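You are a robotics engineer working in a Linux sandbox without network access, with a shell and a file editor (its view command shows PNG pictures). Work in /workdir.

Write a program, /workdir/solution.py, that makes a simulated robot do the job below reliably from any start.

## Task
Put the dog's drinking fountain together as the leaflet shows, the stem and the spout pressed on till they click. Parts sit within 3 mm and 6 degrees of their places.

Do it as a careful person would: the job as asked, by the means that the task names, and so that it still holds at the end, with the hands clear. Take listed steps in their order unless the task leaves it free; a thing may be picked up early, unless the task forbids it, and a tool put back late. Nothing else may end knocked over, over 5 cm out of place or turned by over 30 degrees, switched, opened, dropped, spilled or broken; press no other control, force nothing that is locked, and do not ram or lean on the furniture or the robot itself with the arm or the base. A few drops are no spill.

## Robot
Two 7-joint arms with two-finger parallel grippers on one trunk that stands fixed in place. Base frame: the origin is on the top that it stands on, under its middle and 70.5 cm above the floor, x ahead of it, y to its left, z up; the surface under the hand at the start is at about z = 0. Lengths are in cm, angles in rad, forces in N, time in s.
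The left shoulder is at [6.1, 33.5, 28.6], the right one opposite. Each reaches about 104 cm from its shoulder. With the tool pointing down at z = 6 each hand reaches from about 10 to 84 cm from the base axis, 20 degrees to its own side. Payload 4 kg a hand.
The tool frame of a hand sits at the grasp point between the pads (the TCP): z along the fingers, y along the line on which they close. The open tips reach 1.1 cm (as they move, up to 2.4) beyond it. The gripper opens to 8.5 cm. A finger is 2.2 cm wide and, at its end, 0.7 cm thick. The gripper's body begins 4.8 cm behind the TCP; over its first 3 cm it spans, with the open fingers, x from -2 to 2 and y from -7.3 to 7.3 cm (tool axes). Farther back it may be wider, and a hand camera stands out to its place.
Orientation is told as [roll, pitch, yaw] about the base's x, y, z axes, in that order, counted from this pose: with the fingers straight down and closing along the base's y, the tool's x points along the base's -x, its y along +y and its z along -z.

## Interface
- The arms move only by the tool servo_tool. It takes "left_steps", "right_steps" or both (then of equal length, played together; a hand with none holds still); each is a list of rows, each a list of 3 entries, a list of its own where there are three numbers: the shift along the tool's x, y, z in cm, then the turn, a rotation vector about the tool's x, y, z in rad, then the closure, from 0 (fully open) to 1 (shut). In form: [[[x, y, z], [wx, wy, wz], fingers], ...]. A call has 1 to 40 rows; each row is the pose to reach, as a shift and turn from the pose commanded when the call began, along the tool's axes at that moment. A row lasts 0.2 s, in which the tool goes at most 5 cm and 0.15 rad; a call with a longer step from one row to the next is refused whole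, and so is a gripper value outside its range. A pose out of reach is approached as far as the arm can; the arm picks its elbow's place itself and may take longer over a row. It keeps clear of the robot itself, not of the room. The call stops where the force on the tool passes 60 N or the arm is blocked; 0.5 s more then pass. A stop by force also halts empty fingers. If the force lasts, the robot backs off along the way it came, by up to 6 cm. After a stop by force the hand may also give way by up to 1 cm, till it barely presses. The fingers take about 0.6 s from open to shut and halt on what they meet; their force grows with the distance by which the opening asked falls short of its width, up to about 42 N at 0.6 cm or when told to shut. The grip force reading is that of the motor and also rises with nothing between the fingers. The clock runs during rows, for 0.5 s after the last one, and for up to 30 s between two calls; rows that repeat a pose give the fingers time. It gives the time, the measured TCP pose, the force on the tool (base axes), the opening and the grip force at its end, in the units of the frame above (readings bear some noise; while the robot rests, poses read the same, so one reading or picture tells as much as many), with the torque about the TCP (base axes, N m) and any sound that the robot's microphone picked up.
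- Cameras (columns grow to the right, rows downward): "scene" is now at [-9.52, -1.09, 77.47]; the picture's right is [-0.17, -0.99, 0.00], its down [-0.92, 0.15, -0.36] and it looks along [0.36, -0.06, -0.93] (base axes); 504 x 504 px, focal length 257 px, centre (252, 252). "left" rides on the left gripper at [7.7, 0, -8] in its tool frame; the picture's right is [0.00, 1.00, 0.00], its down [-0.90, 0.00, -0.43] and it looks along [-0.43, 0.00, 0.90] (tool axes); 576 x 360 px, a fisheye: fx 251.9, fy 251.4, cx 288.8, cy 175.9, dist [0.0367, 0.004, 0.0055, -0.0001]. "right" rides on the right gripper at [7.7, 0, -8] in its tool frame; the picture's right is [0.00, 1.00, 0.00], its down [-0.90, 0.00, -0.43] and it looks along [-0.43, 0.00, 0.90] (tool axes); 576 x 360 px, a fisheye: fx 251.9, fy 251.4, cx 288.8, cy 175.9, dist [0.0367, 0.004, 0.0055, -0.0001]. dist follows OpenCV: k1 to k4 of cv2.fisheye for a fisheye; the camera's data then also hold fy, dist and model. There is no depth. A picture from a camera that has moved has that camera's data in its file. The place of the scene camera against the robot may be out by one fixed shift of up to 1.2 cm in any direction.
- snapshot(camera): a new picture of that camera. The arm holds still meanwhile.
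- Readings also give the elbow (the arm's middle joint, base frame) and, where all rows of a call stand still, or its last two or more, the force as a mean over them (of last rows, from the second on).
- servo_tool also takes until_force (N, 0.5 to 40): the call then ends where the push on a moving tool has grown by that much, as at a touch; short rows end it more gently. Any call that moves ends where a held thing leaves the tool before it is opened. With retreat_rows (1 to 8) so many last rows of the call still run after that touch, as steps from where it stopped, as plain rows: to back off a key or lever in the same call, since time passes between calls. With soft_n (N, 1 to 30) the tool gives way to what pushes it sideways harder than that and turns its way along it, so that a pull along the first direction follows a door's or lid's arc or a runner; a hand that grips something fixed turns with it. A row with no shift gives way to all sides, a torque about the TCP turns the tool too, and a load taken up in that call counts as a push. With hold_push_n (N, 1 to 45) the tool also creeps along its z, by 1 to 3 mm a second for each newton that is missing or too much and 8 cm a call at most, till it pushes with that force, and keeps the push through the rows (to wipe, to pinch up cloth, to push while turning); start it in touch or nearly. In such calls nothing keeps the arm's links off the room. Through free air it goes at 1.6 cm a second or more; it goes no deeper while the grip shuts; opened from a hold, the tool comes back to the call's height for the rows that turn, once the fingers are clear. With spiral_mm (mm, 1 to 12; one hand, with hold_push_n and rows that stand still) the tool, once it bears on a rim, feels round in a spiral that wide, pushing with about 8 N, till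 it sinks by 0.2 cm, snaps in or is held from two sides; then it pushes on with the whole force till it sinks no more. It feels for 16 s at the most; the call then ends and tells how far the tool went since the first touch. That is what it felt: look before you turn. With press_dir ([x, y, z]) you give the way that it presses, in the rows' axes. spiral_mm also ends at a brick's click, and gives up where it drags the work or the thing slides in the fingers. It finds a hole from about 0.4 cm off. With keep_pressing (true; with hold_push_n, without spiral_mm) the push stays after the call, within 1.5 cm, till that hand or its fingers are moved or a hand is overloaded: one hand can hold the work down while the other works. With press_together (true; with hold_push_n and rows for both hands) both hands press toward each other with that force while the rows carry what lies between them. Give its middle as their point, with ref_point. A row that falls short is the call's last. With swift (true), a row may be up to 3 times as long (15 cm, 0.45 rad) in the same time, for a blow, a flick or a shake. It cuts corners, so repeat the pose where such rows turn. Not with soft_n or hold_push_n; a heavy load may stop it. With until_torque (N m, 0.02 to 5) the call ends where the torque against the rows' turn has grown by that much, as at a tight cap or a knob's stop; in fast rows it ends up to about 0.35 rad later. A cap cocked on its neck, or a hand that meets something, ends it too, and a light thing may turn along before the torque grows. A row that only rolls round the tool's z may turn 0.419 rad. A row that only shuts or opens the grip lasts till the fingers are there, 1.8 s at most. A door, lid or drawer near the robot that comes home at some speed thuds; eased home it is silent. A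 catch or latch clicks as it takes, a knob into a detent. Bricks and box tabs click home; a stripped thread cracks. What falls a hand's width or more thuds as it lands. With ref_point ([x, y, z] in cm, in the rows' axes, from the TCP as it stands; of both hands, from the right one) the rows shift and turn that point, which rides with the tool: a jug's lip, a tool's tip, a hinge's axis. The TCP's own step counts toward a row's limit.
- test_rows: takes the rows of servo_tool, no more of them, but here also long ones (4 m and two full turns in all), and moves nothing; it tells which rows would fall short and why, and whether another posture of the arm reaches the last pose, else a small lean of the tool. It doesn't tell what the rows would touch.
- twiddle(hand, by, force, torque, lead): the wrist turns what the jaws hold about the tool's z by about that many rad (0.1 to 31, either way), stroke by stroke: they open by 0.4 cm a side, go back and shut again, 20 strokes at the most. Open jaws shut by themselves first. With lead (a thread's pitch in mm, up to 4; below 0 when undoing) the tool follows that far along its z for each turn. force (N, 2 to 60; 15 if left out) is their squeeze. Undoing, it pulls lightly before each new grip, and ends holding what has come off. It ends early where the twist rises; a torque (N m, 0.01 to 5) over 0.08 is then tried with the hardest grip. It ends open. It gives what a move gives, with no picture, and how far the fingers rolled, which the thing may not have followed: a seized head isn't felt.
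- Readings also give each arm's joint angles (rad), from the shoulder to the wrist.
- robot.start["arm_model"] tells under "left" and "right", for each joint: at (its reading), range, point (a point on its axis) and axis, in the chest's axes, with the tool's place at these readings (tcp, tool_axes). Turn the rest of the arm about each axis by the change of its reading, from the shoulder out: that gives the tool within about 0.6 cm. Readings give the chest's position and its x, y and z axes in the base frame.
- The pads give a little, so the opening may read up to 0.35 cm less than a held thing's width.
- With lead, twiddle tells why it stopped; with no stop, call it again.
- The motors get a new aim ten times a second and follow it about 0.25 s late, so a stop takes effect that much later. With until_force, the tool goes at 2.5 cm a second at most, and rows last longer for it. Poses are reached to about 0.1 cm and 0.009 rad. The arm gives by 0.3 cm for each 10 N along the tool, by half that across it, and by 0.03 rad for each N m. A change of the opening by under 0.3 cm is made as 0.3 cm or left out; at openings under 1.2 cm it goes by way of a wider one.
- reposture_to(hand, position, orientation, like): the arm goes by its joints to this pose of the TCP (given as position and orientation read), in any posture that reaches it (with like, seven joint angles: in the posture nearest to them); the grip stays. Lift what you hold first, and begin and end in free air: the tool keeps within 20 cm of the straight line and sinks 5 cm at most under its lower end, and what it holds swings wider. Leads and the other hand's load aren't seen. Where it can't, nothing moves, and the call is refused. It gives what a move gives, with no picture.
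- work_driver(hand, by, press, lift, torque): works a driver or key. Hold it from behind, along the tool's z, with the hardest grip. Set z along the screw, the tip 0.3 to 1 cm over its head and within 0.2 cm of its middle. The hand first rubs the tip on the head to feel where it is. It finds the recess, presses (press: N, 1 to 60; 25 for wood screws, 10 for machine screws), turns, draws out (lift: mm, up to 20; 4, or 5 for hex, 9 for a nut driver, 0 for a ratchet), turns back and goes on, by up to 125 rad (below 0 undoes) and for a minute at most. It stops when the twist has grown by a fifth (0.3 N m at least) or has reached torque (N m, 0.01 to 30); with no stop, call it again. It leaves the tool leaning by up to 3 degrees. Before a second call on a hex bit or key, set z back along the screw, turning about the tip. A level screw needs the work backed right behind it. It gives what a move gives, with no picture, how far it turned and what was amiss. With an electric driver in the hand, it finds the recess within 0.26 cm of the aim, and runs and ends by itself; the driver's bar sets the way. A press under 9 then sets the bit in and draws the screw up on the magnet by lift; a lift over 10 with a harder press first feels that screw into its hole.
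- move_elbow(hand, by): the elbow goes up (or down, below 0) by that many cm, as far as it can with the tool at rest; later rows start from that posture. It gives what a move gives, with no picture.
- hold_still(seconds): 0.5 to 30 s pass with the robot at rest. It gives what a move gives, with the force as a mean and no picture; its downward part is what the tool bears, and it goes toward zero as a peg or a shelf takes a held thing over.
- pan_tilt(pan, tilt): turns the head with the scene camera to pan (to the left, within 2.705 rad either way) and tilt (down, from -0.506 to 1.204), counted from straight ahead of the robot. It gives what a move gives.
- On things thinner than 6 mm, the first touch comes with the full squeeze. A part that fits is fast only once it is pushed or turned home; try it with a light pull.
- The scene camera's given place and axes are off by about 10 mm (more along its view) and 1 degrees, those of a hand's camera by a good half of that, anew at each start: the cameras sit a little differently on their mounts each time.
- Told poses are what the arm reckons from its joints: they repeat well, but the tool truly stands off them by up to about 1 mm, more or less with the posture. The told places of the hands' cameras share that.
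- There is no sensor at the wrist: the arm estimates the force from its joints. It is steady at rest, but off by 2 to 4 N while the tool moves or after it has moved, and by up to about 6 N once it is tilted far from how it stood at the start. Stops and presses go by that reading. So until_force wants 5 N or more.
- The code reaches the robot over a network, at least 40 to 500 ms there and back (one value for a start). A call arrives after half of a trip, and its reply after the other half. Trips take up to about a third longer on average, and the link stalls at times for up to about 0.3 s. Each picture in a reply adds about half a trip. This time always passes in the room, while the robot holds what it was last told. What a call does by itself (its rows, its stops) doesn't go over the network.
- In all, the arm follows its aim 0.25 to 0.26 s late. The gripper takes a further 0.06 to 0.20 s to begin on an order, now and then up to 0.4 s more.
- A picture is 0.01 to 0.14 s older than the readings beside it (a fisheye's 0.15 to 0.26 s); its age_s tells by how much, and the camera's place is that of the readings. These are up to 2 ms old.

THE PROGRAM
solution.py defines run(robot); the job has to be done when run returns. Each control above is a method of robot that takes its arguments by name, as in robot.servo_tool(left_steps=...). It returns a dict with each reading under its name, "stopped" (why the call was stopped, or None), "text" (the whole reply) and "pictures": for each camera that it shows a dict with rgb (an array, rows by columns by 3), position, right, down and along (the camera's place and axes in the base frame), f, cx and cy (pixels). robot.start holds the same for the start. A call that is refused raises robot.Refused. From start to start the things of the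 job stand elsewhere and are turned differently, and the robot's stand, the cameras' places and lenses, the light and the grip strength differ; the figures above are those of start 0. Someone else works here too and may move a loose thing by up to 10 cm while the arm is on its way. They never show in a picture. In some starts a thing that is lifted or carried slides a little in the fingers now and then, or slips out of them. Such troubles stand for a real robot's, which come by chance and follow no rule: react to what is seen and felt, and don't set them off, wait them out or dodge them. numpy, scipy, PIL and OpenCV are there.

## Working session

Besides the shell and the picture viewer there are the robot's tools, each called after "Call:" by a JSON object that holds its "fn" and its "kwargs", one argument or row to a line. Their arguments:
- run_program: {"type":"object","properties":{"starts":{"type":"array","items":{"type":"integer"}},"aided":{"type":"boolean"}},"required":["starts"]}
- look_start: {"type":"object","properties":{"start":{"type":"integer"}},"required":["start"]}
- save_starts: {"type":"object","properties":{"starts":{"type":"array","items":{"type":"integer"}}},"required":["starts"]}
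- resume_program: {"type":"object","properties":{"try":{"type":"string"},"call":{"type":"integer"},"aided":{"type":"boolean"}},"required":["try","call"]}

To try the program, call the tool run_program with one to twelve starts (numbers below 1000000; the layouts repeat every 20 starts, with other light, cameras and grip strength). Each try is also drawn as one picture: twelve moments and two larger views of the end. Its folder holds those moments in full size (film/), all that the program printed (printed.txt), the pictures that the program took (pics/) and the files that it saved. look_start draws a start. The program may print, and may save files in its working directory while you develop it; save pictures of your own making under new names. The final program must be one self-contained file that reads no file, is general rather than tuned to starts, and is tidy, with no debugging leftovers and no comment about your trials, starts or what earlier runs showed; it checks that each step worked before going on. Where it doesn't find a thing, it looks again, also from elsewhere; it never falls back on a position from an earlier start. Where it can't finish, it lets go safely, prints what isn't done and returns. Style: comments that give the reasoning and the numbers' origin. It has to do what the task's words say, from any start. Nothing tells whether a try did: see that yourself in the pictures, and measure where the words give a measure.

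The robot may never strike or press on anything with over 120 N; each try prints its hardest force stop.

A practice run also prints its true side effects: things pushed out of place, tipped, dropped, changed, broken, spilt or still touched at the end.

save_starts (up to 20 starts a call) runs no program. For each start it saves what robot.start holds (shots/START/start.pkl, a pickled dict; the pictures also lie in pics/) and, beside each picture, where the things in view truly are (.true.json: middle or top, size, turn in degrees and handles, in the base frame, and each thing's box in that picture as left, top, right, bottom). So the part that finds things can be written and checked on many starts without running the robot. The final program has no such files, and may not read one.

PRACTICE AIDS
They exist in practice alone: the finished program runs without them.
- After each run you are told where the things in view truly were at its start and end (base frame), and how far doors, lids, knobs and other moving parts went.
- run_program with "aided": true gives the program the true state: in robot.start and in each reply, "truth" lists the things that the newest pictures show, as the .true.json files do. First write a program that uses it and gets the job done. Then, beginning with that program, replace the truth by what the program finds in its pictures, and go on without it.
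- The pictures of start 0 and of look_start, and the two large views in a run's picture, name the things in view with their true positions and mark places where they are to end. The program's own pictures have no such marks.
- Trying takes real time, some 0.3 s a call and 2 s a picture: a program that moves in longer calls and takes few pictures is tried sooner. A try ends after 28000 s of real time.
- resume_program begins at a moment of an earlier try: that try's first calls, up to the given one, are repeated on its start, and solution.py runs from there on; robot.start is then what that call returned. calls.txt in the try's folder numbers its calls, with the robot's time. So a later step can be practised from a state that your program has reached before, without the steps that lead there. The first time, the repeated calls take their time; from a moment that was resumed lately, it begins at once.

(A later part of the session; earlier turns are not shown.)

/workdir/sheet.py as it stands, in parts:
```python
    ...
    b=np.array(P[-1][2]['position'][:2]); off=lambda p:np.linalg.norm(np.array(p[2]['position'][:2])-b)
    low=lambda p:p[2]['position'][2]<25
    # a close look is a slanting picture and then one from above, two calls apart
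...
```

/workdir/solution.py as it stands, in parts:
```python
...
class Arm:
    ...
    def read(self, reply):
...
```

View /workdir/v/a.png

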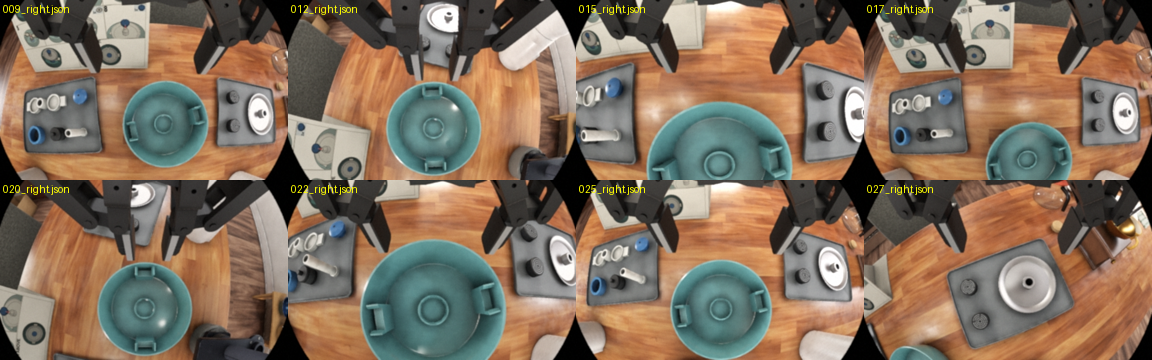

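```bash
cd /workdir; sed -i "s/\['position'\]\[2\]<25/['position'][2]<28.5/" sheet.py; python3 sheet.py 032 && ls -la v/sheet.png
```

```text
-rw-r--r-- 1 agent agent 2473672 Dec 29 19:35 v/sheet.png
```

View /workdir/v/sheet.png

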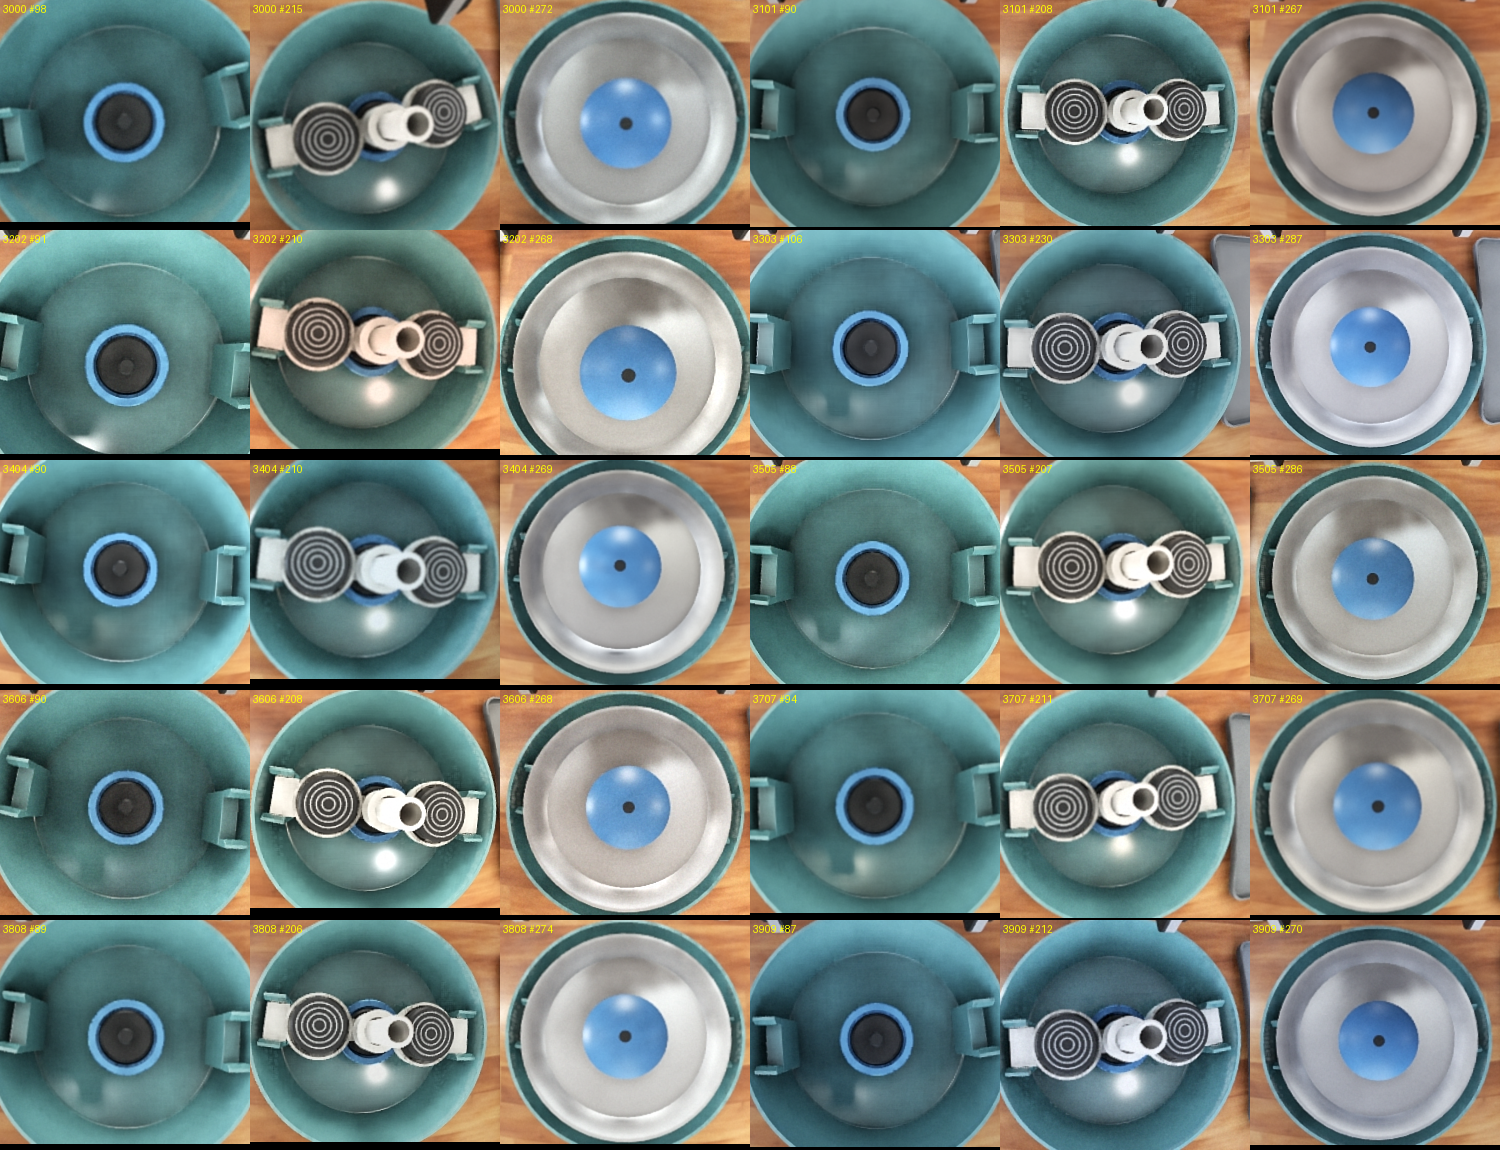

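```bash
cd /workdir; md5sum solution.py
```

```text
e854574428d020e313aed9e4caf10d6b  solution.py
```

Call:
{"fn": "run_program", "kwargs": {
  "starts": [4010,4111,4212,4313,4414,4515,4616,4717,4818,4919],
  "aided": false
}}

```text
start 4010: the program ran to its end; ended at 361 s after 230 calls; force stops 0; side effects: none; picture: runs/033_start4010/film.png
truly, at the start (base frame, cm): fountain basin middle [28.8, -13.8, 3.5], turned -70.0 degrees; fountain pump middle [26.6, 16.6, 2.7], turned -90.0 degrees; foam sleeve middle [26.5, 26.1, 1.6], turned -90.0 degrees; filter holder middle [36.3, 22.7, 1.9], turned -90.0 degrees; drinking dish middle [29.4, -52.1, 1.7], turned -89.0 degrees; carbon filter middle [24.7, -37.7, 1.5], turned -89.0 degrees; carbon filter middle [33.7, -37.5, 1.5], turned -89.0 degrees; riser stem middle [26.6, 8.6, 4.7], turned -90.0 degrees; fountain spout middle [36.6, 8.2, 2.0], turned -90.0 degrees; fountain leaflet middle [54.0, 13.0, 13.3], turned -90.0 degrees; coffee dripper middle [50.7, -72.8, 15.9], turned 170.0 degrees; filter tray middle [29.3, -47.1, 0.6], turned -89.0 degrees; coffee pad middle [40.0, -67.5, 1.8], turned 0.0 degrees; coffee pad middle [40.0, -67.5, 0.6], turned 0.0 degrees; coffee carafe middle [50.4, -72.7, 5.8], turned 170.0 degrees; coffee mill crank middle [29.0, -83.7, 19.8], turned to 0.0 degrees (shut 0.0, open 360.0)
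truly, at the end (base frame, cm): fountain basin middle [28.8, -13.8, 3.5], turned -70.0 degrees; foam sleeve middle [28.9, -13.8, 2.8], turned -84.0 degrees; filter holder middle [28.8, -13.8, 6.7], turned -70.0 degrees; drinking dish middle [28.8, -13.9, 9.5], turned 1.0 degrees; carbon filter middle [30.2, -17.8, 6.7], turned -116.0 degrees; fountain spout middle [28.9, -13.9, 12.9], turned -90.0 degrees; filter tray middle [29.3, -47.1, 0.6], turned -89.0 degrees; coffee dripper middle [50.7, -72.8, 15.9], turned 170.0 degrees; coffee pad middle [40.0, -67.5, 1.8], turned 0.0 degrees; coffee pad middle [40.0, -67.5, 0.6], turned 0.0 degrees; coffee mill crank middle [29.0, -83.7, 19.8], turned to 0.0 degrees (shut 0.0, open 360.0); coffee mill middle [29.0, -77.0, 8.3], turned -90.0 degrees; coffee mill drawer middle [26.8, -77.0, 3.2], slid to 0.0 (shut 0.0, open 7.5); coffee carafe middle [50.4, -72.7, 5.8], turned 170.0 degrees; pump tray middle [31.5, 18.7, 1.2], turned -90.0 degrees
truly, parts that move: coffee mill crank turns from 0 (shut) to 360 (open) degrees: 0 at the start, 0 to 0 on the way, 0 at the end; coffee mill drawer slides from 0 (shut) to 75 (open) mm: 0 at the start, 0 to 0 on the way, 0 at the end

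start 4111: the program ran to its end; ended at 399 s after 231 calls; force stops 0; side effects: none; picture: runs/033_start4111/film.png
truly, at the start (base frame, cm): fountain basin middle [24.1, -8.1, 3.5], turned -72.0 degrees; fountain pump middle [20.8, 21.4, 2.7], turned -87.0 degrees; foam sleeve middle [20.4, 30.9, 1.6], turned -87.0 degrees; filter holder middle [30.3, 27.9, 1.9], turned -87.0 degrees; drinking dish middle [26.7, -45.2, 1.7], turned -90.0 degrees; carbon filter middle [22.2, -30.7, 1.5], turned -90.0 degrees; carbon filter middle [31.2, -30.7, 1.5], turned -90.0 degrees; riser stem middle [21.2, 13.4, 4.7], turned -87.0 degrees; fountain spout middle [31.2, 13.4, 2.0], turned -87.0 degrees; fountain leaflet middle [49.0, 18.0, 13.3], turned -90.0 degrees; filter tray middle [26.7, -40.2, 0.6], turned -90.0 degrees; coffee dripper middle [45.7, -67.8, 15.9], turned 170.0 degrees; coffee pad middle [35.0, -62.5, 1.8], turned 0.0 degrees; coffee pad middle [35.0, -62.5, 0.6], turned 0.0 degrees; coffee carafe middle [45.4, -67.7, 5.8], turned 170.0 degrees; pump tray middle [25.7, 23.7, 1.2], turned -87.0 degrees
truly, at the end (base frame, cm): fountain basin middle [24.1, -8.1, 3.5], turned -72.0 degrees; foam sleeve middle [24.0, -8.1, 2.8], turned -100.0 degrees; filter holder middle [24.0, -8.1, 6.7], turned -72.0 degrees; drinking dish middle [24.1, -8.2, 9.5], turned -30.0 degrees; carbon filter middle [25.3, -12.1, 6.7], turned -133.0 degrees; riser stem middle [24.1, -8.2, 8.5], turned -73.0 degrees; fountain spout middle [24.1, -8.2, 12.9], turned -87.0 degrees; coffee dripper middle [45.7, -67.8, 15.9], turned 170.0 degrees; coffee pad middle [35.0, -62.5, 1.8], turned 0.0 degrees; filter tray middle [26.7, -40.2, 0.6],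 turned -90.0 degrees; coffee pad middle [35.0, -62.5, 0.6], turned 0.0 degrees; coffee mill crank middle [24.0, -78.7, 19.8], turned to 0.0 degrees (shut 0.0, open 360.0); coffee carafe middle [45.4, -67.7, 5.8], turned 170.0 degrees; coffee mill middle [24.0, -72.0, 8.3], turned -90.0 degrees; coffee mill drawer middle [21.8, -72.0, 3.2], slid to 0.0 (shut 0.0, open 7.5); pump tray middle [25.7, 23.7, 1.2], turned -87.0 degrees
truly, parts that move: coffee mill drawer slides from 0 (shut) to 75 (open) mm: 0 at the start, 0 to 0 on the way, 0 at the end; coffee mill crank turns from 0 (shut) to 360 (open) degrees: 0 at the start, 0 to 0 on the way, 0 at the end

start 4212: the program ran to its end; ended at 401 s after 229 calls; force stops 0; side effects: none; picture: runs/033_start4212/film.png
truly, at the start (base frame, cm): fountain basin middle [29.5, -9.6, 3.5], turned -77.0 degrees; fountain pump middle [23.4, 22.7, 2.7], turned -99.0 degrees; foam sleeve middle [24.9, 32.1, 1.6], turned -99.0 degrees; filter holder middle [34.0, 27.1, 1.9], turned -99.0 degrees; drinking dish middle [31.5, -46.7, 1.7], turned -90.0 degrees; carbon filter middle [27.1, -32.2, 1.5], turned -90.0 degrees; carbon filter middle [36.1, -32.2, 1.5], turned -90.0 degrees; riser stem middle [22.2, 14.8, 4.7], turned -99.0 degrees; fountain spout middle [32.0, 12.8, 2.0], turned -99.0 degrees; fountain leaflet middle [53.4, 19.3, 13.3], turned -89.0 degrees; coffee dripper middle [50.7, -67.8, 15.9], turned 170.0 degrees; filter tray middle [31.6, -41.7, 0.6], turned -90.0 degrees; coffee pad middle [40.0, -62.5, 1.8], turned 0.0 degrees; coffee carafe middle [50.4, -67.7, 5.8], turned 170.0 degrees; coffee pad middle [40.0, -62.5, 0.6], turned 0.0 degrees; coffee mill crank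 middle [29.0, -78.7, 19.8], turned to 0.0 degrees (shut 0.0, open 360.0)
truly, at the end (base frame, cm): fountain basin middle [29.5, -9.7, 3.5], turned -77.0 degrees; foam sleeve middle [29.5, -9.7, 2.8], turned -113.0 degrees; filter holder middle [29.6, -9.7, 6.7], turned -77.0 degrees; drinking dish middle [29.6, -9.8, 9.5], turned -49.0 degrees; carbon filter middle [30.6, -13.9, 6.7], turned -154.0 degrees; riser stem middle [29.5, -9.7, 8.5], turned -82.0 degrees; fountain spout middle [29.5, -9.7, 12.9], turned -99.0 degrees; filter tray middle [31.6, -41.7, 0.6], turned -90.0 degrees; coffee dripper middle [50.7, -67.8, 15.9], turned 170.0 degrees; coffee mill crank middle [29.0, -78.7, 19.8], turned to 0.0 degrees (shut 0.0, open 360.0); coffee pad middle [40.0, -62.5, 1.8], turned 0.0 degrees; coffee pad middle [40.0, -62.5, 0.6], turned 0.0 degrees; coffee mill middle [29.0, -72.0, 8.3], turned -90.0 degrees; coffee mill drawer middle [26.8, -72.0, 3.2], slid to 0.0 (shut 0.0, open 7.5); coffee carafe middle [50.4, -67.7, 5.8], turned 170.0 degrees; pump tray middle [28.7, 23.9, 1.2], turned -99.0 degrees
truly, parts that move: coffee mill crank turns from 0 (shut) to 360 (open) degrees: 0 at the start, 0 to 0 on the way, 0 at the end; coffee mill drawer slides from 0 (shut) to 75 (open) mm: 0 at the start, 0 to 0 on the way, 0 at the end

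start 4313: the program ran to its end; ended at 395 s after 228 calls; force stops 0; side effects: none; picture: runs/033_start4313/film.png
truly, at the start (base frame, cm): fountain basin middle [28.7, -6.1, 3.5], turned -98.0 degrees; fountain pump middle [22.7, 23.2, 2.7], turned -102.0 degrees; foam sleeve middle [24.6, 32.5, 1.6], turned -102.0 degrees; filter holder middle [33.5, 27.1, 1.9], turned -102.0 degrees; drinking dish middle [28.7, -45.5, 1.7], turned -79.0 degrees; carbon filter middle [21.6, -32.1, 1.5], turned -79.0 degrees; carbon filter middle [30.5, -30.4, 1.5], turned -79.0 degrees; riser stem middle [21.1, 15.4, 4.7], turned -102.0 degrees; fountain spout middle [30.8, 12.9, 2.0], turned -102.0 degrees; fountain leaflet middle [53.2, 18.7, 13.3], turned -90.0 degrees; filter tray middle [27.8, -40.6, 0.6], turned -79.0 degrees
truly, at the end (base frame, cm): fountain basin middle [28.7, -6.1, 3.5], turned -98.0 degrees; foam sleeve middle [28.6, -6.0, 2.8], turned -114.0 degrees; filter holder middle [28.7, -6.0, 6.7], turned -98.0 degrees; drinking dish middle [28.8, -6.0, 9.5], turned -35.0 degrees; carbon filter middle [28.1, -10.3, 6.7], turned -151.0 degrees; riser stem middle [28.7, -6.1, 8.5], turned -117.0 degrees; fountain spout middle [28.7, -6.1, 12.9], turned -101.0 degrees; coffee dripper middle [50.7, -67.8, 15.9], turned 170.0 degrees; coffee mill crank middle [29.0, -78.7, 19.8], turned to 0.0 degrees (shut 0.0, open 360.0); filter tray middle [27.8, -40.6, 0.6], turned -79.0 degrees; coffee pad middle [40.0, -62.5, 1.8], turned 0.0 degrees; coffee pad middle [40.0, -62.5, 0.6], turned 0.0 degrees; coffee mill middle [29.0, -72.0, 8.3], turned -90.0 degrees; coffee mill drawer middle [26.8, -72.0, 3.2], slid to 0.0 (shut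 0.0, open 7.5); coffee carafe middle [50.4, -67.7, 5.8], turned 170.0 degrees; pump tray middle [28.0, 24.2, 1.2], turned -102.0 degrees
truly, parts that move: coffee mill drawer slides from 0 (shut) to 75 (open) mm: 0 at the start, 0 to 0 on the way, 0 at the end; coffee mill crank turns from 0 (shut) to 360 (open) degrees: 0 at the start, 0 to 0 on the way, 0 at the end

start 4414: the program ran to its end; ended at 354 s after 239 calls; force stops 0; side effects: none; picture: runs/033_start4414/film.png
truly, at the start (base frame, cm): fountain basin middle [23.3, -11.4, 3.5], turned -89.0 degrees; fountain pump middle [19.9, 23.6, 2.7], turned -93.0 degrees; foam sleeve middle [20.4, 33.0, 1.6], turned -93.0 degrees; filter holder middle [30.0, 29.0, 1.9], turned -93.0 degrees; drinking dish middle [24.9, -46.7, 1.7], turned -94.0 degrees; carbon filter middle [21.3, -31.9, 1.5], turned -94.0 degrees; carbon filter middle [30.3, -32.5, 1.5], turned -94.0 degrees; riser stem middle [19.4, 15.6, 4.7], turned -93.0 degrees; fountain spout middle [29.4, 14.5, 2.0], turned -93.0 degrees; coffee dripper middle [45.7, -67.8, 15.9], turned 170.0 degrees; coffee pad middle [35.0, -62.5, 1.8], turned 0.0 degrees; coffee carafe middle [45.4, -67.7, 5.8], turned 170.0 degrees; coffee pad middle [35.0, -62.5, 0.6], turned 0.0 degrees; filter tray middle [25.2, -41.7, 0.6], turned -94.0 degrees; fountain leaflet middle [49.0, 18.0, 13.3], turned -90.0 degrees; coffee mill middle [24.0, -72.0, 8.3], turned -90.0 degrees
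truly, at the end (base frame, cm): fountain basin middle [23.3, -11.4, 3.5], turned -89.0 degrees; filter holder middle [23.3, -11.4, 6.7], turned -89.0 degrees; drinking dish middle [23.4, -11.4, 9.5], turned -92.0 degrees; carbon filter middle [23.3, -15.6, 6.7], turned -165.0 degrees; riser stem middle [23.4, -11.4, 8.5], turned -62.0 degrees; fountain spout middle [23.4, -11.4, 12.9], turned -93.0 degrees; coffee dripper middle [45.7, -67.8, 15.9], turned 170.0 degrees; coffee pad middle [35.0, -62.5, 1.8], turned 0.0 degrees; filter tray middle [25.2, -41.7, 0.6], turned -94.0 degrees; coffee mill crank middle [24.0, -78.7, 19.8], turned to 0.0 degrees (shut 0.0, open 360.0); coffee pad middle [35.0, -62.5, 0.6], turned 0.0 degrees; coffee mill middle [24.0, -72.0, 8.3], turned -90.0 degrees; coffee carafe middle [45.4, -67.7, 5.8], turned 170.0 degrees; coffee mill drawer middle [21.8, -72.0, 3.2], slid to 0.0 (shut 0.0, open 7.5); pump tray middle [25.0, 25.3, 1.2], turned -93.0 degrees; fountain leaflet middle [49.0, 18.0, 13.3], turned -90.0 degrees
truly, parts that move: coffee mill crank turns from 0 (shut) to 360 (open) degrees: 0 at the start, 0 to 0 on the way, 0 at the end; coffee mill drawer slides from 0 (shut) to 75 (open) mm: 0 at the start, 0 to 0 on the way, 0 at the end
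the dish isn't where it was seen

start 4515: the program ran to its end; ended at 472 s after 266 calls; force stops 0; side effects: none; picture: runs/033_start4515/film.png
truly, at the start (base frame, cm): fountain basin middle [28.2, -9.5, 3.5], turned -86.0 degrees; fountain pump middle [23.0, 22.1, 2.7], turned -94.0 degrees; foam sleeve middle [23.7, 31.6, 1.6], turned -94.0 degrees; filter holder middle [33.2, 27.4, 1.9], turned -94.0 degrees; drinking dish middle [30.5, -47.3, 1.7], turned -86.0 degrees; carbon filter middle [24.9, -33.2, 1.5], turned -86.0 degrees; carbon filter middle [33.9, -32.5, 1.5], turned -86.0 degrees; riser stem middle [22.5, 14.2, 4.7], turned -94.0 degrees; fountain spout middle [32.4, 13.0, 2.0], turned -94.0 degrees; fountain leaflet middle [52.9, 20.0, 13.3], turned -88.0 degrees; filter tray middle [30.1, -42.3, 0.6], turned -86.0 degrees; coffee dripper middle [50.7, -67.8, 15.9], turned 170.0 degrees; pump tray middle [28.2, 23.8, 1.2], turned -94.0 degrees; coffee pad middle [40.0, -62.5, 1.8], turned 0.0 degrees; coffee pad middle [40.0, -62.5, 0.6], turned 0.0 degrees; coffee carafe middle [50.4, -67.7, 5.8], turned 170.0 degrees
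truly, at the end (base frame, cm): fountain basin middle [28.2, -9.5, 3.5], turned -86.0 degrees; foam sleeve middle [28.2, -9.5, 2.8], turned -97.0 degrees; filter holder middle [28.3, -9.5, 6.7], turned -86.0 degrees; drinking dish middle [28.2, -9.6, 9.5], turned -26.0 degrees; carbon filter middle [28.6, -13.8, 6.7], turned -125.0 degrees; riser stem middle [28.2, -9.5, 8.5], turned -106.0 degrees; fountain spout middle [28.2, -9.5, 12.9], turned -94.0 degrees; filter tray middle [30.1, -42.3, 0.6], turned -86.0 degrees; coffee dripper middle [50.7, -67.8, 15.9], turned 170.0 degrees; coffee mill crank middle [29.0, -78.7, 19.8], turned to 0.0 degrees (shut 0.0, open 360.0); coffee pad middle [40.0, -62.5, 1.8], turned 0.0 degrees; coffee pad middle [40.0, -62.5, 0.6], turned 0.0 degrees; coffee mill middle [29.0, -72.0, 8.3], turned -90.0 degrees; coffee mill drawer middle [26.8, -72.0, 3.2], slid to 0.0 (shut 0.0, open 7.5); coffee carafe middle [50.4, -67.7, 5.8], turned 170.0 degrees; pump tray middle [28.2, 23.8, 1.2], turned -94.0 degrees
truly, parts that move: coffee mill drawer slides from 0 (shut) to 75 (open) mm: 0 at the start, 0 to 0 on the way, 0 at the end; coffee mill crank turns from 0 (shut) to 360 (open) degrees: 0 at the start, 0 to 0 on the way, 0 at the end
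the pump has left the fingers
the second filter isn't where it was seen

start 4616: the program ran to its end; ended at 425 s after 241 calls; force stops 0; side effects: none; picture: runs/033_start4616/film.png
truly, at the start (base frame, cm): fountain basin middle [28.0, -8.9, 3.5], turned -84.0 degrees; fountain pump middle [24.9, 20.8, 2.7], turned -86.0 degrees; foam sleeve middle [24.2, 30.3, 1.6], turned -86.0 degrees; filter holder middle [34.2, 27.5, 1.9], turned -86.0 degrees; drinking dish middle [29.6, -46.7, 1.7], turned -90.0 degrees; carbon filter middle [25.2, -32.1, 1.5], turned -90.0 degrees; carbon filter middle [34.2, -32.2, 1.5], turned -90.0 degrees; riser stem middle [25.4, 12.8, 4.7], turned -86.0 degrees; fountain spout middle [35.5, 13.0, 2.0], turned -86.0 degrees; coffee dripper middle [50.7, -67.8, 15.9], turned 170.0 degrees; filter tray middle [29.6, -41.7, 0.6], turned -90.0 degrees; fountain leaflet middle [54.0, 18.0, 13.3], turned -90.0 degrees; coffee pad middle [40.0, -62.5, 1.8], turned 0.0 degrees; coffee pad middle [40.0, -62.5, 0.6], turned 0.0 degrees; coffee carafe middle [50.4, -67.7, 5.8], turned 170.0 degrees; coffee mill middle [29.0, -72.0, 8.3], turned -90.0 degrees
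truly, at the end (base frame, cm): fountain basin middle [28.0, -8.9, 3.5], turned -84.0 degrees; foam sleeve middle [28.0, -8.9, 2.8], turned -84.0 degrees; filter holder middle [28.0, -8.9, 6.7], turned -84.0 degrees; drinking dish middle [28.0, -9.0, 9.5], turned -45.0 degrees; carbon filter middle [28.4, -13.2, 6.7], turned -148.0 degrees; riser stem middle [28.0, -8.9, 8.5], turned -72.0 degrees; fountain spout middle [28.0, -8.9, 12.9], turned -86.0 degrees; filter tray middle [29.6, -41.7, 0.6], turned -90.0 degrees; coffee dripper middle [50.7, -67.8, 15.9], turned 170.0 degrees; coffee mill crank middle [29.0, -78.7, 19.8], turned to 0.0 degrees (shut 0.0, open 360.0); coffee pad middle [40.0, -62.5, 1.8], turned 0.0 degrees; coffee pad middle [40.0, -62.5, 0.6], turned 0.0 degrees; coffee mill middle [29.0, -72.0, 8.3], turned -90.0 degrees; coffee mill drawer middle [26.8, -72.0, 3.2], slid to 0.0 (shut 0.0, open 7.5); coffee carafe middle [50.4, -67.7, 5.8], turned 170.0 degrees; pump tray middle [29.7, 23.2, 1.2], turned -86.0 degrees
truly, parts that move: coffee mill crank turns from 0 (shut) to 360 (open) degrees: 0 at the start, 0 to 0 on the way, 0 at the end; coffee mill drawer slides from 0 (shut) to 75 (open) mm: 0 at the start, 0 to 0 on the way, 0 at the end
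the second filter isn't where it was seen

start 4717: the program ran to its end; ended at 348 s after 233 calls; force stops 0; side effects: none; picture: runs/033_start4717/film.png
truly, at the start (base frame, cm): fountain basin middle [24.0, -3.5, 3.5], turned -101.0 degrees; fountain pump middle [20.3, 25.7, 2.7], turned -90.0 degrees; foam sleeve middle [20.3, 35.2, 1.6], turned -90.0 degrees; filter holder middle [30.1, 31.7, 1.9], turned -90.0 degrees; drinking dish middle [23.9, -43.8, 1.7], turned -89.0 degrees; carbon filter middle [19.2, -29.3, 1.5], turned -89.0 degrees; carbon filter middle [28.2, -29.2, 1.5], turned -89.0 degrees; riser stem middle [20.4, 17.7, 4.7], turned -90.0 degrees; fountain spout middle [30.4, 17.2, 2.0], turned -90.0 degrees; fountain leaflet middle [48.8, 23.1, 13.3], turned -90.0 degrees; coffee dripper middle [45.7, -62.8, 15.9], turned 170.0 degrees; pump tray middle [25.3, 27.7, 1.2], turned -90.0 degrees; filter tray middle [23.8, -38.8, 0.6], turned -89.0 degrees
truly, at the end (base frame, cm): fountain basin middle [24.0, -3.5, 3.5], turned -101.0 degrees; foam sleeve middle [24.1, -3.5, 2.8], turned -75.0 degrees; filter holder middle [24.1, -3.4, 6.7], turned -101.0 degrees; drinking dish middle [24.0, -3.5, 9.5], turned -44.0 degrees; carbon filter middle [23.3, -7.6, 6.7], turned -175.0 degrees; riser stem middle [24.1, -3.5, 8.5], turned -75.0 degrees; fountain spout middle [24.1, -3.5, 12.9], turned -90.0 degrees; coffee dripper middle [45.7, -62.8, 15.9], turned 170.0 degrees; coffee mill crank middle [24.0, -73.7, 19.8], turned to 0.0 degrees (shut 0.0, open 360.0); coffee pad middle [35.0, -57.5, 1.8], turned 0.0 degrees; coffee pad middle [35.0, -57.5, 0.6], turned 0.0 degrees; coffee mill middle [24.0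, -67.0, 8.3], turned -90.0 degrees; coffee carafe middle [45.4, -62.7, 5.8], turned 170.0 degrees; filter tray middle [23.8, -38.8, 0.6], turned -89.0 degrees; coffee mill drawer middle [21.8, -67.0, 3.2], slid to 0.0 (shut 0.0, open 7.5); pump tray middle [25.3, 27.7, 1.2], turned -90.0 degrees
truly, parts that move: coffee mill crank turns from 0 (shut) to 360 (open) degrees: 0 at the start, 0 to 0 on the way, 0 at the end; coffee mill drawer slides from 0 (shut) to 75 (open) mm: 0 at the start, 0 to 0 on the way, 0 at the end

start 4818: the program ran to its end; ended at 398 s after 231 calls; force stops 0; side effects: none; picture: runs/033_start4818/film.png
truly, at the start (base frame, cm): fountain basin middle [28.7, -11.8, 3.5], turned -92.0 degrees; fountain pump middle [24.6, 21.3, 2.7], turned -81.0 degrees; foam sleeve middle [23.1, 30.7, 1.6], turned -81.0 degrees; filter holder middle [33.3, 28.9, 1.9], turned -81.0 degrees; drinking dish middle [30.1, -45.5, 1.7], turned -84.0 degrees; carbon filter middle [24.1, -31.6, 1.5], turned -84.0 degrees; carbon filter middle [33.0, -30.5, 1.5], turned -84.0 degrees; riser stem middle [25.9, 13.5, 4.7], turned -81.0 degrees; fountain spout middle [35.9, 14.6, 2.0], turned -81.0 degrees; fountain leaflet middle [53.9, 19.9, 13.3], turned -90.0 degrees; filter tray middle [29.6, -40.5, 0.6], turned -84.0 degrees; coffee dripper middle [50.7, -67.8, 15.9], turned 170.0 degrees; coffee pad middle [40.0, -62.5, 1.8], turned 0.0 degrees; coffee pad middle [40.0, -62.5, 0.6], turned 0.0 degrees; coffee carafe middle [50.4, -67.7, 5.8], turned 170.0 degrees; pump tray middle [29.2, 24.1, 1.2], turned -81.0 degrees
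truly, at the end (base frame, cm): fountain basin middle [28.7, -11.8, 3.5], turned -92.0 degrees; filter holder middle [28.8, -11.8, 6.7], turned -92.0 degrees; drinking dish middle [28.8, -11.9, 9.5], turned -38.0 degrees; carbon filter middle [28.7, -16.0, 6.7], turned -155.0 degrees; riser stem middle [28.8, -11.8, 8.5], turned -96.0 degrees; fountain spout middle [28.8, -11.8, 12.9], turned -80.0 degrees; coffee dripper middle [50.7, -67.8, 15.9], turned 170.0 degrees; coffee mill crank middle [29.0, -78.7, 19.8], turned to 0.0 degrees (shut 0.0, open 360.0); filter tray middle [29.6, -40.5, 0.6], turned -84.0 degrees; coffee pad middle [40.0, -62.5, 1.8], turned 0.0 degrees; coffee pad middle [40.0, -62.5, 0.6], turned 0.0 degrees; coffee mill middle [29.0, -72.0, 8.3], turned -90.0 degrees; coffee mill drawer middle [26.8, -72.0, 3.2], slid to 0.0 (shut 0.0, open 7.5); coffee carafe middle [50.4, -67.7, 5.8], turned 170.0 degrees; pump tray middle [29.2, 24.1, 1.2], turned -81.0 degrees; fountain leaflet middle [53.9, 19.9, 13.3], turned -90.0 degrees
truly, parts that move: coffee mill drawer slides from 0 (shut) to 75 (open) mm: 0 at the start, 0 to 0 on the way, 0 at the end; coffee mill crank turns from 0 (shut) to 360 (open) degrees: 0 at the start, 0 to 0 on the way, 0 at the end

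start 4919: the program ran to its end; ended at 428 s after 240 calls; force stops 0; side effects: none; picture: runs/033_start4919/film.png
truly, at the start (base frame, cm): fountain basin middle [28.7, -10.8, 3.5], turned -102.0 degrees; fountain pump middle [25.5, 22.7, 2.7], turned -94.0 degrees; foam sleeve middle [26.2, 32.2, 1.6], turned -94.0 degrees; filter holder middle [35.7, 28.0, 1.9], turned -94.0 degrees; drinking dish middle [28.6, -46.8, 1.7], turned -86.0 degrees; carbon filter middle [23.2, -32.6, 1.5], turned -86.0 degrees; carbon filter middle [32.1, -32.1, 1.5], turned -86.0 degrees; riser stem middle [24.9, 14.7, 4.7], turned -94.0 degrees; fountain spout middle [34.8, 13.5, 2.0], turned -94.0 degrees; coffee dripper middle [50.7, -67.8, 15.9], turned 170.0 degrees; fountain leaflet middle [54.0, 18.0, 13.3], turned -90.0 degrees; coffee carafe middle [50.4, -67.7, 5.8], turned 170.0 degrees; coffee pad middle [40.0, -62.5, 1.8], turned 0.0 degrees; coffee pad middle [40.0, -62.5, 0.6], turned 0.0 degrees; filter tray middle [28.3, -41.8, 0.6], turned -86.0 degrees; coffee mill crank middle [29.0, -78.7, 19.8], turned to 0.0 degrees (shut 0.0, open 360.0)
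truly, at the end (base frame, cm): fountain basin middle [28.7, -10.8, 3.5], turned -102.0 degrees; foam sleeve middle [28.6, -10.9, 2.8], turned -97.0 degrees; filter holder middle [28.6, -10.8, 6.7], turned -102.0 degrees; drinking dish middle [28.7, -10.9, 9.5], turned -26.0 degrees; carbon filter middle [27.8, -15.0, 6.7], turned -157.0 degrees; riser stem middle [28.7, -10.9, 8.5], turned -79.0 degrees; fountain spout middle [28.7, -10.9, 12.9], turned -94.0 degrees; coffee dripper middle [50.7, -67.8, 15.9], turned 170.0 degrees; filter tray middle [28.3, -41.8, 0.6], turned -86.0 degrees; coffee mill crank middle [29.0, -78.7, 19.8], turned to 0.0 degrees (shut 0.0, open 360.0); coffee pad middle [40.0, -62.5, 1.8], turned 0.0 degrees; coffee pad middle [40.0, -62.5, 0.6], turned 0.0 degrees; coffee mill middle [29.0, -72.0, 8.3], turned -90.0 degrees; coffee mill drawer middle [26.8, -72.0, 3.2], slid to 0.0 (shut 0.0, open 7.5); coffee carafe middle [50.4, -67.7, 5.8], turned 170.0 degrees; pump tray middle [30.6, 24.4, 1.2], turned -94.0 degrees
truly, parts that move: coffee mill crank turns from 0 (shut) to 360 (open) degrees: 0 at the start, 0 to 0 on the way, 0 at the end; coffee mill drawer slides from 0 (shut) to 75 (open) mm: 0 at the start, 0 to 0 on the way, 0 at the end
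the filter holder isn't where it was seen
```

```bash
cd /workdir; python3 sheet.py 033 && ls -la v/sheet.png; for d in runs/032* runs/033*; do cmp -s $d/solution.py solution.py || echo differs $d; done; cat runs/03[23]*/printed.txt | sort | uniq -c
```

```text
-rw-r--r-- 1 agent agent 2460281 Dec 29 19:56 v/sheet.png
      1 the dish has left the fingers
      1 the dish isn't where it was seen
      1 the filter holder isn't where it was seen
      1 the foam sleeve isn't where it was seen
      1 the pump has left the fingers
      2 the second filter isn't where it was seen
      1 the spout isn't where it was seen
```

View /workdir/v/sheet.png

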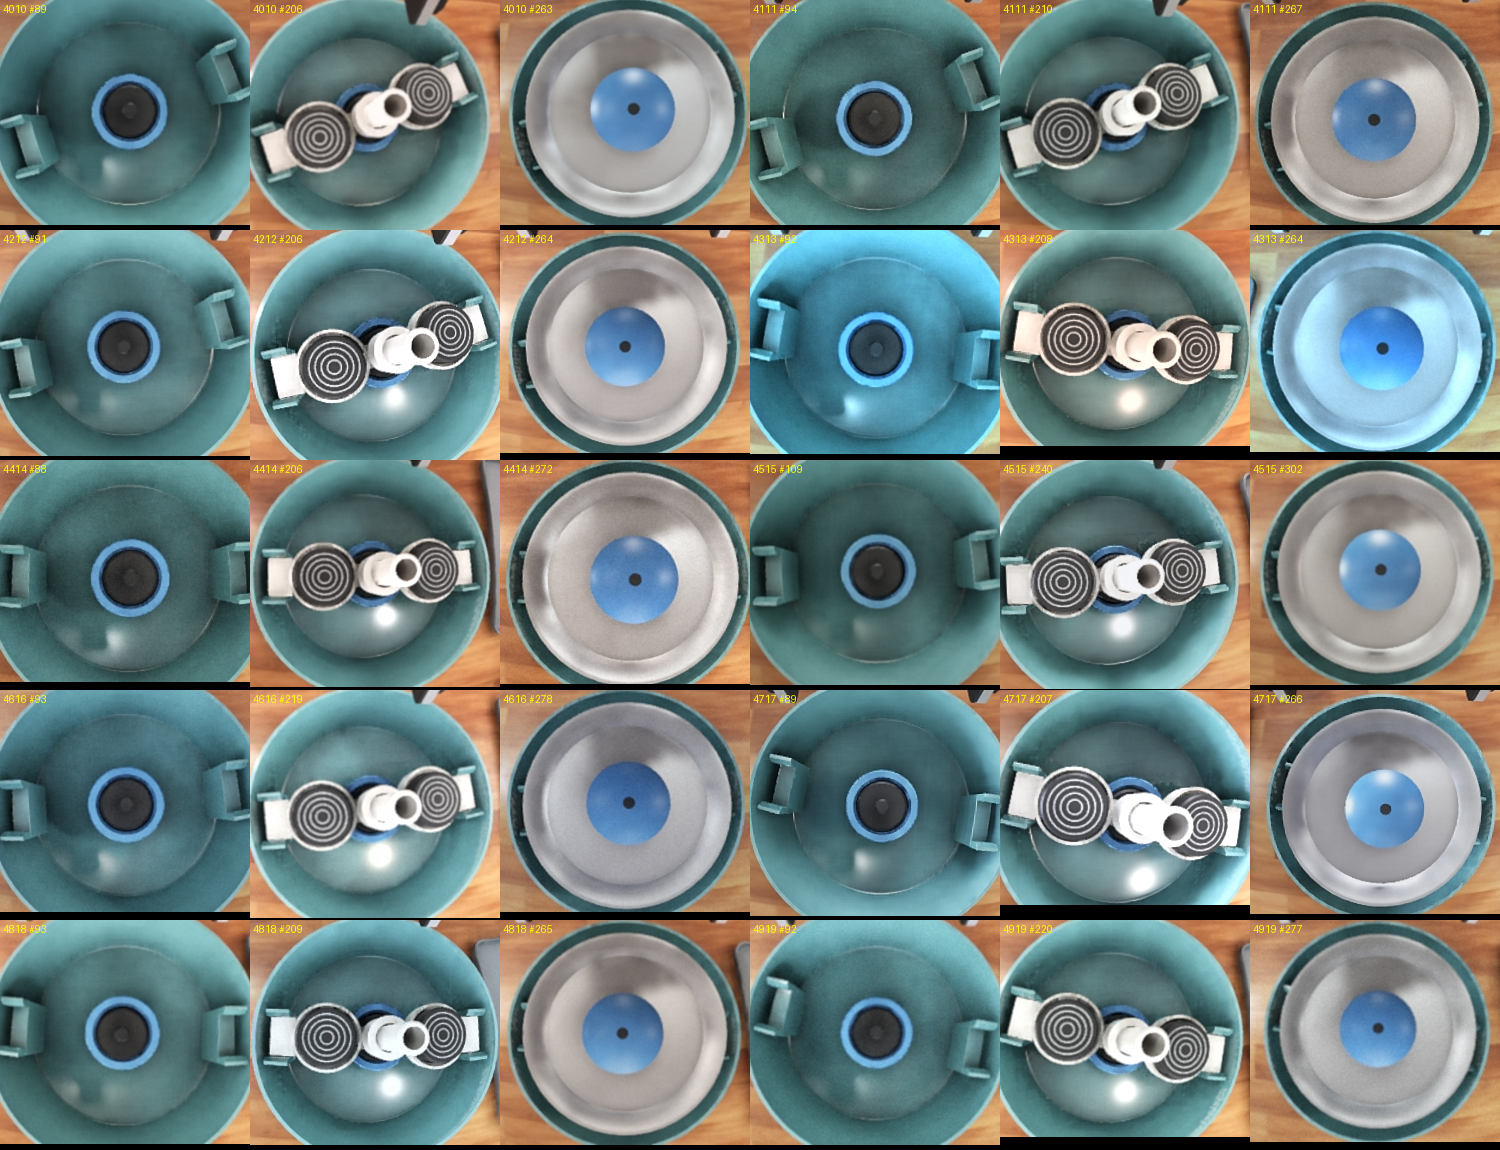

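```bash
cd /workdir; md5sum solution.py; python3 - <<'E'
import ast,re
s=open('solution.py').read(); t=ast.parse(s)
names=[n.name for n in ast.walk(t) if isinstance(n,(ast.FunctionDef,ast.ClassDef))]+[x.id for n in t.body if isinstance(n,ast.Assign) for g in n.targets for x in ast.walk(g) if isinstance(x,ast.Name)]+[(a.asname or a.name) for n in t.body if isinstance(n,(ast.Import,ast.ImportFrom)) for a in n.names]
print('unused:',[n for n in names if len(re.findall(r'\b%s\b'%n,s))<2 and not n.startswith('__')])
print('imports:',[l for l in s.split('\n') if l.startswith(('import','from'))])
print('longest line:',max(map(len,s.split('\n'))))
print('suspect words:',re.findall(r'(?i)\b(open\(|truth|pickle|debug|trial|todo|earlier run|np\.load|imread|imwrite)',s))
E
```

```text
e854574428d020e313aed9e4caf10d6b  solution.py
unused: ['run']
imports: ['from contextlib import suppress', 'from dataclasses import dataclass', 'from itertools import product', 'import cv2', 'import numpy as np', 'from scipy.spatial.distance import cdist', 'from scipy.spatial.transform import Rotation']
longest line: 120
suspect words: []
```

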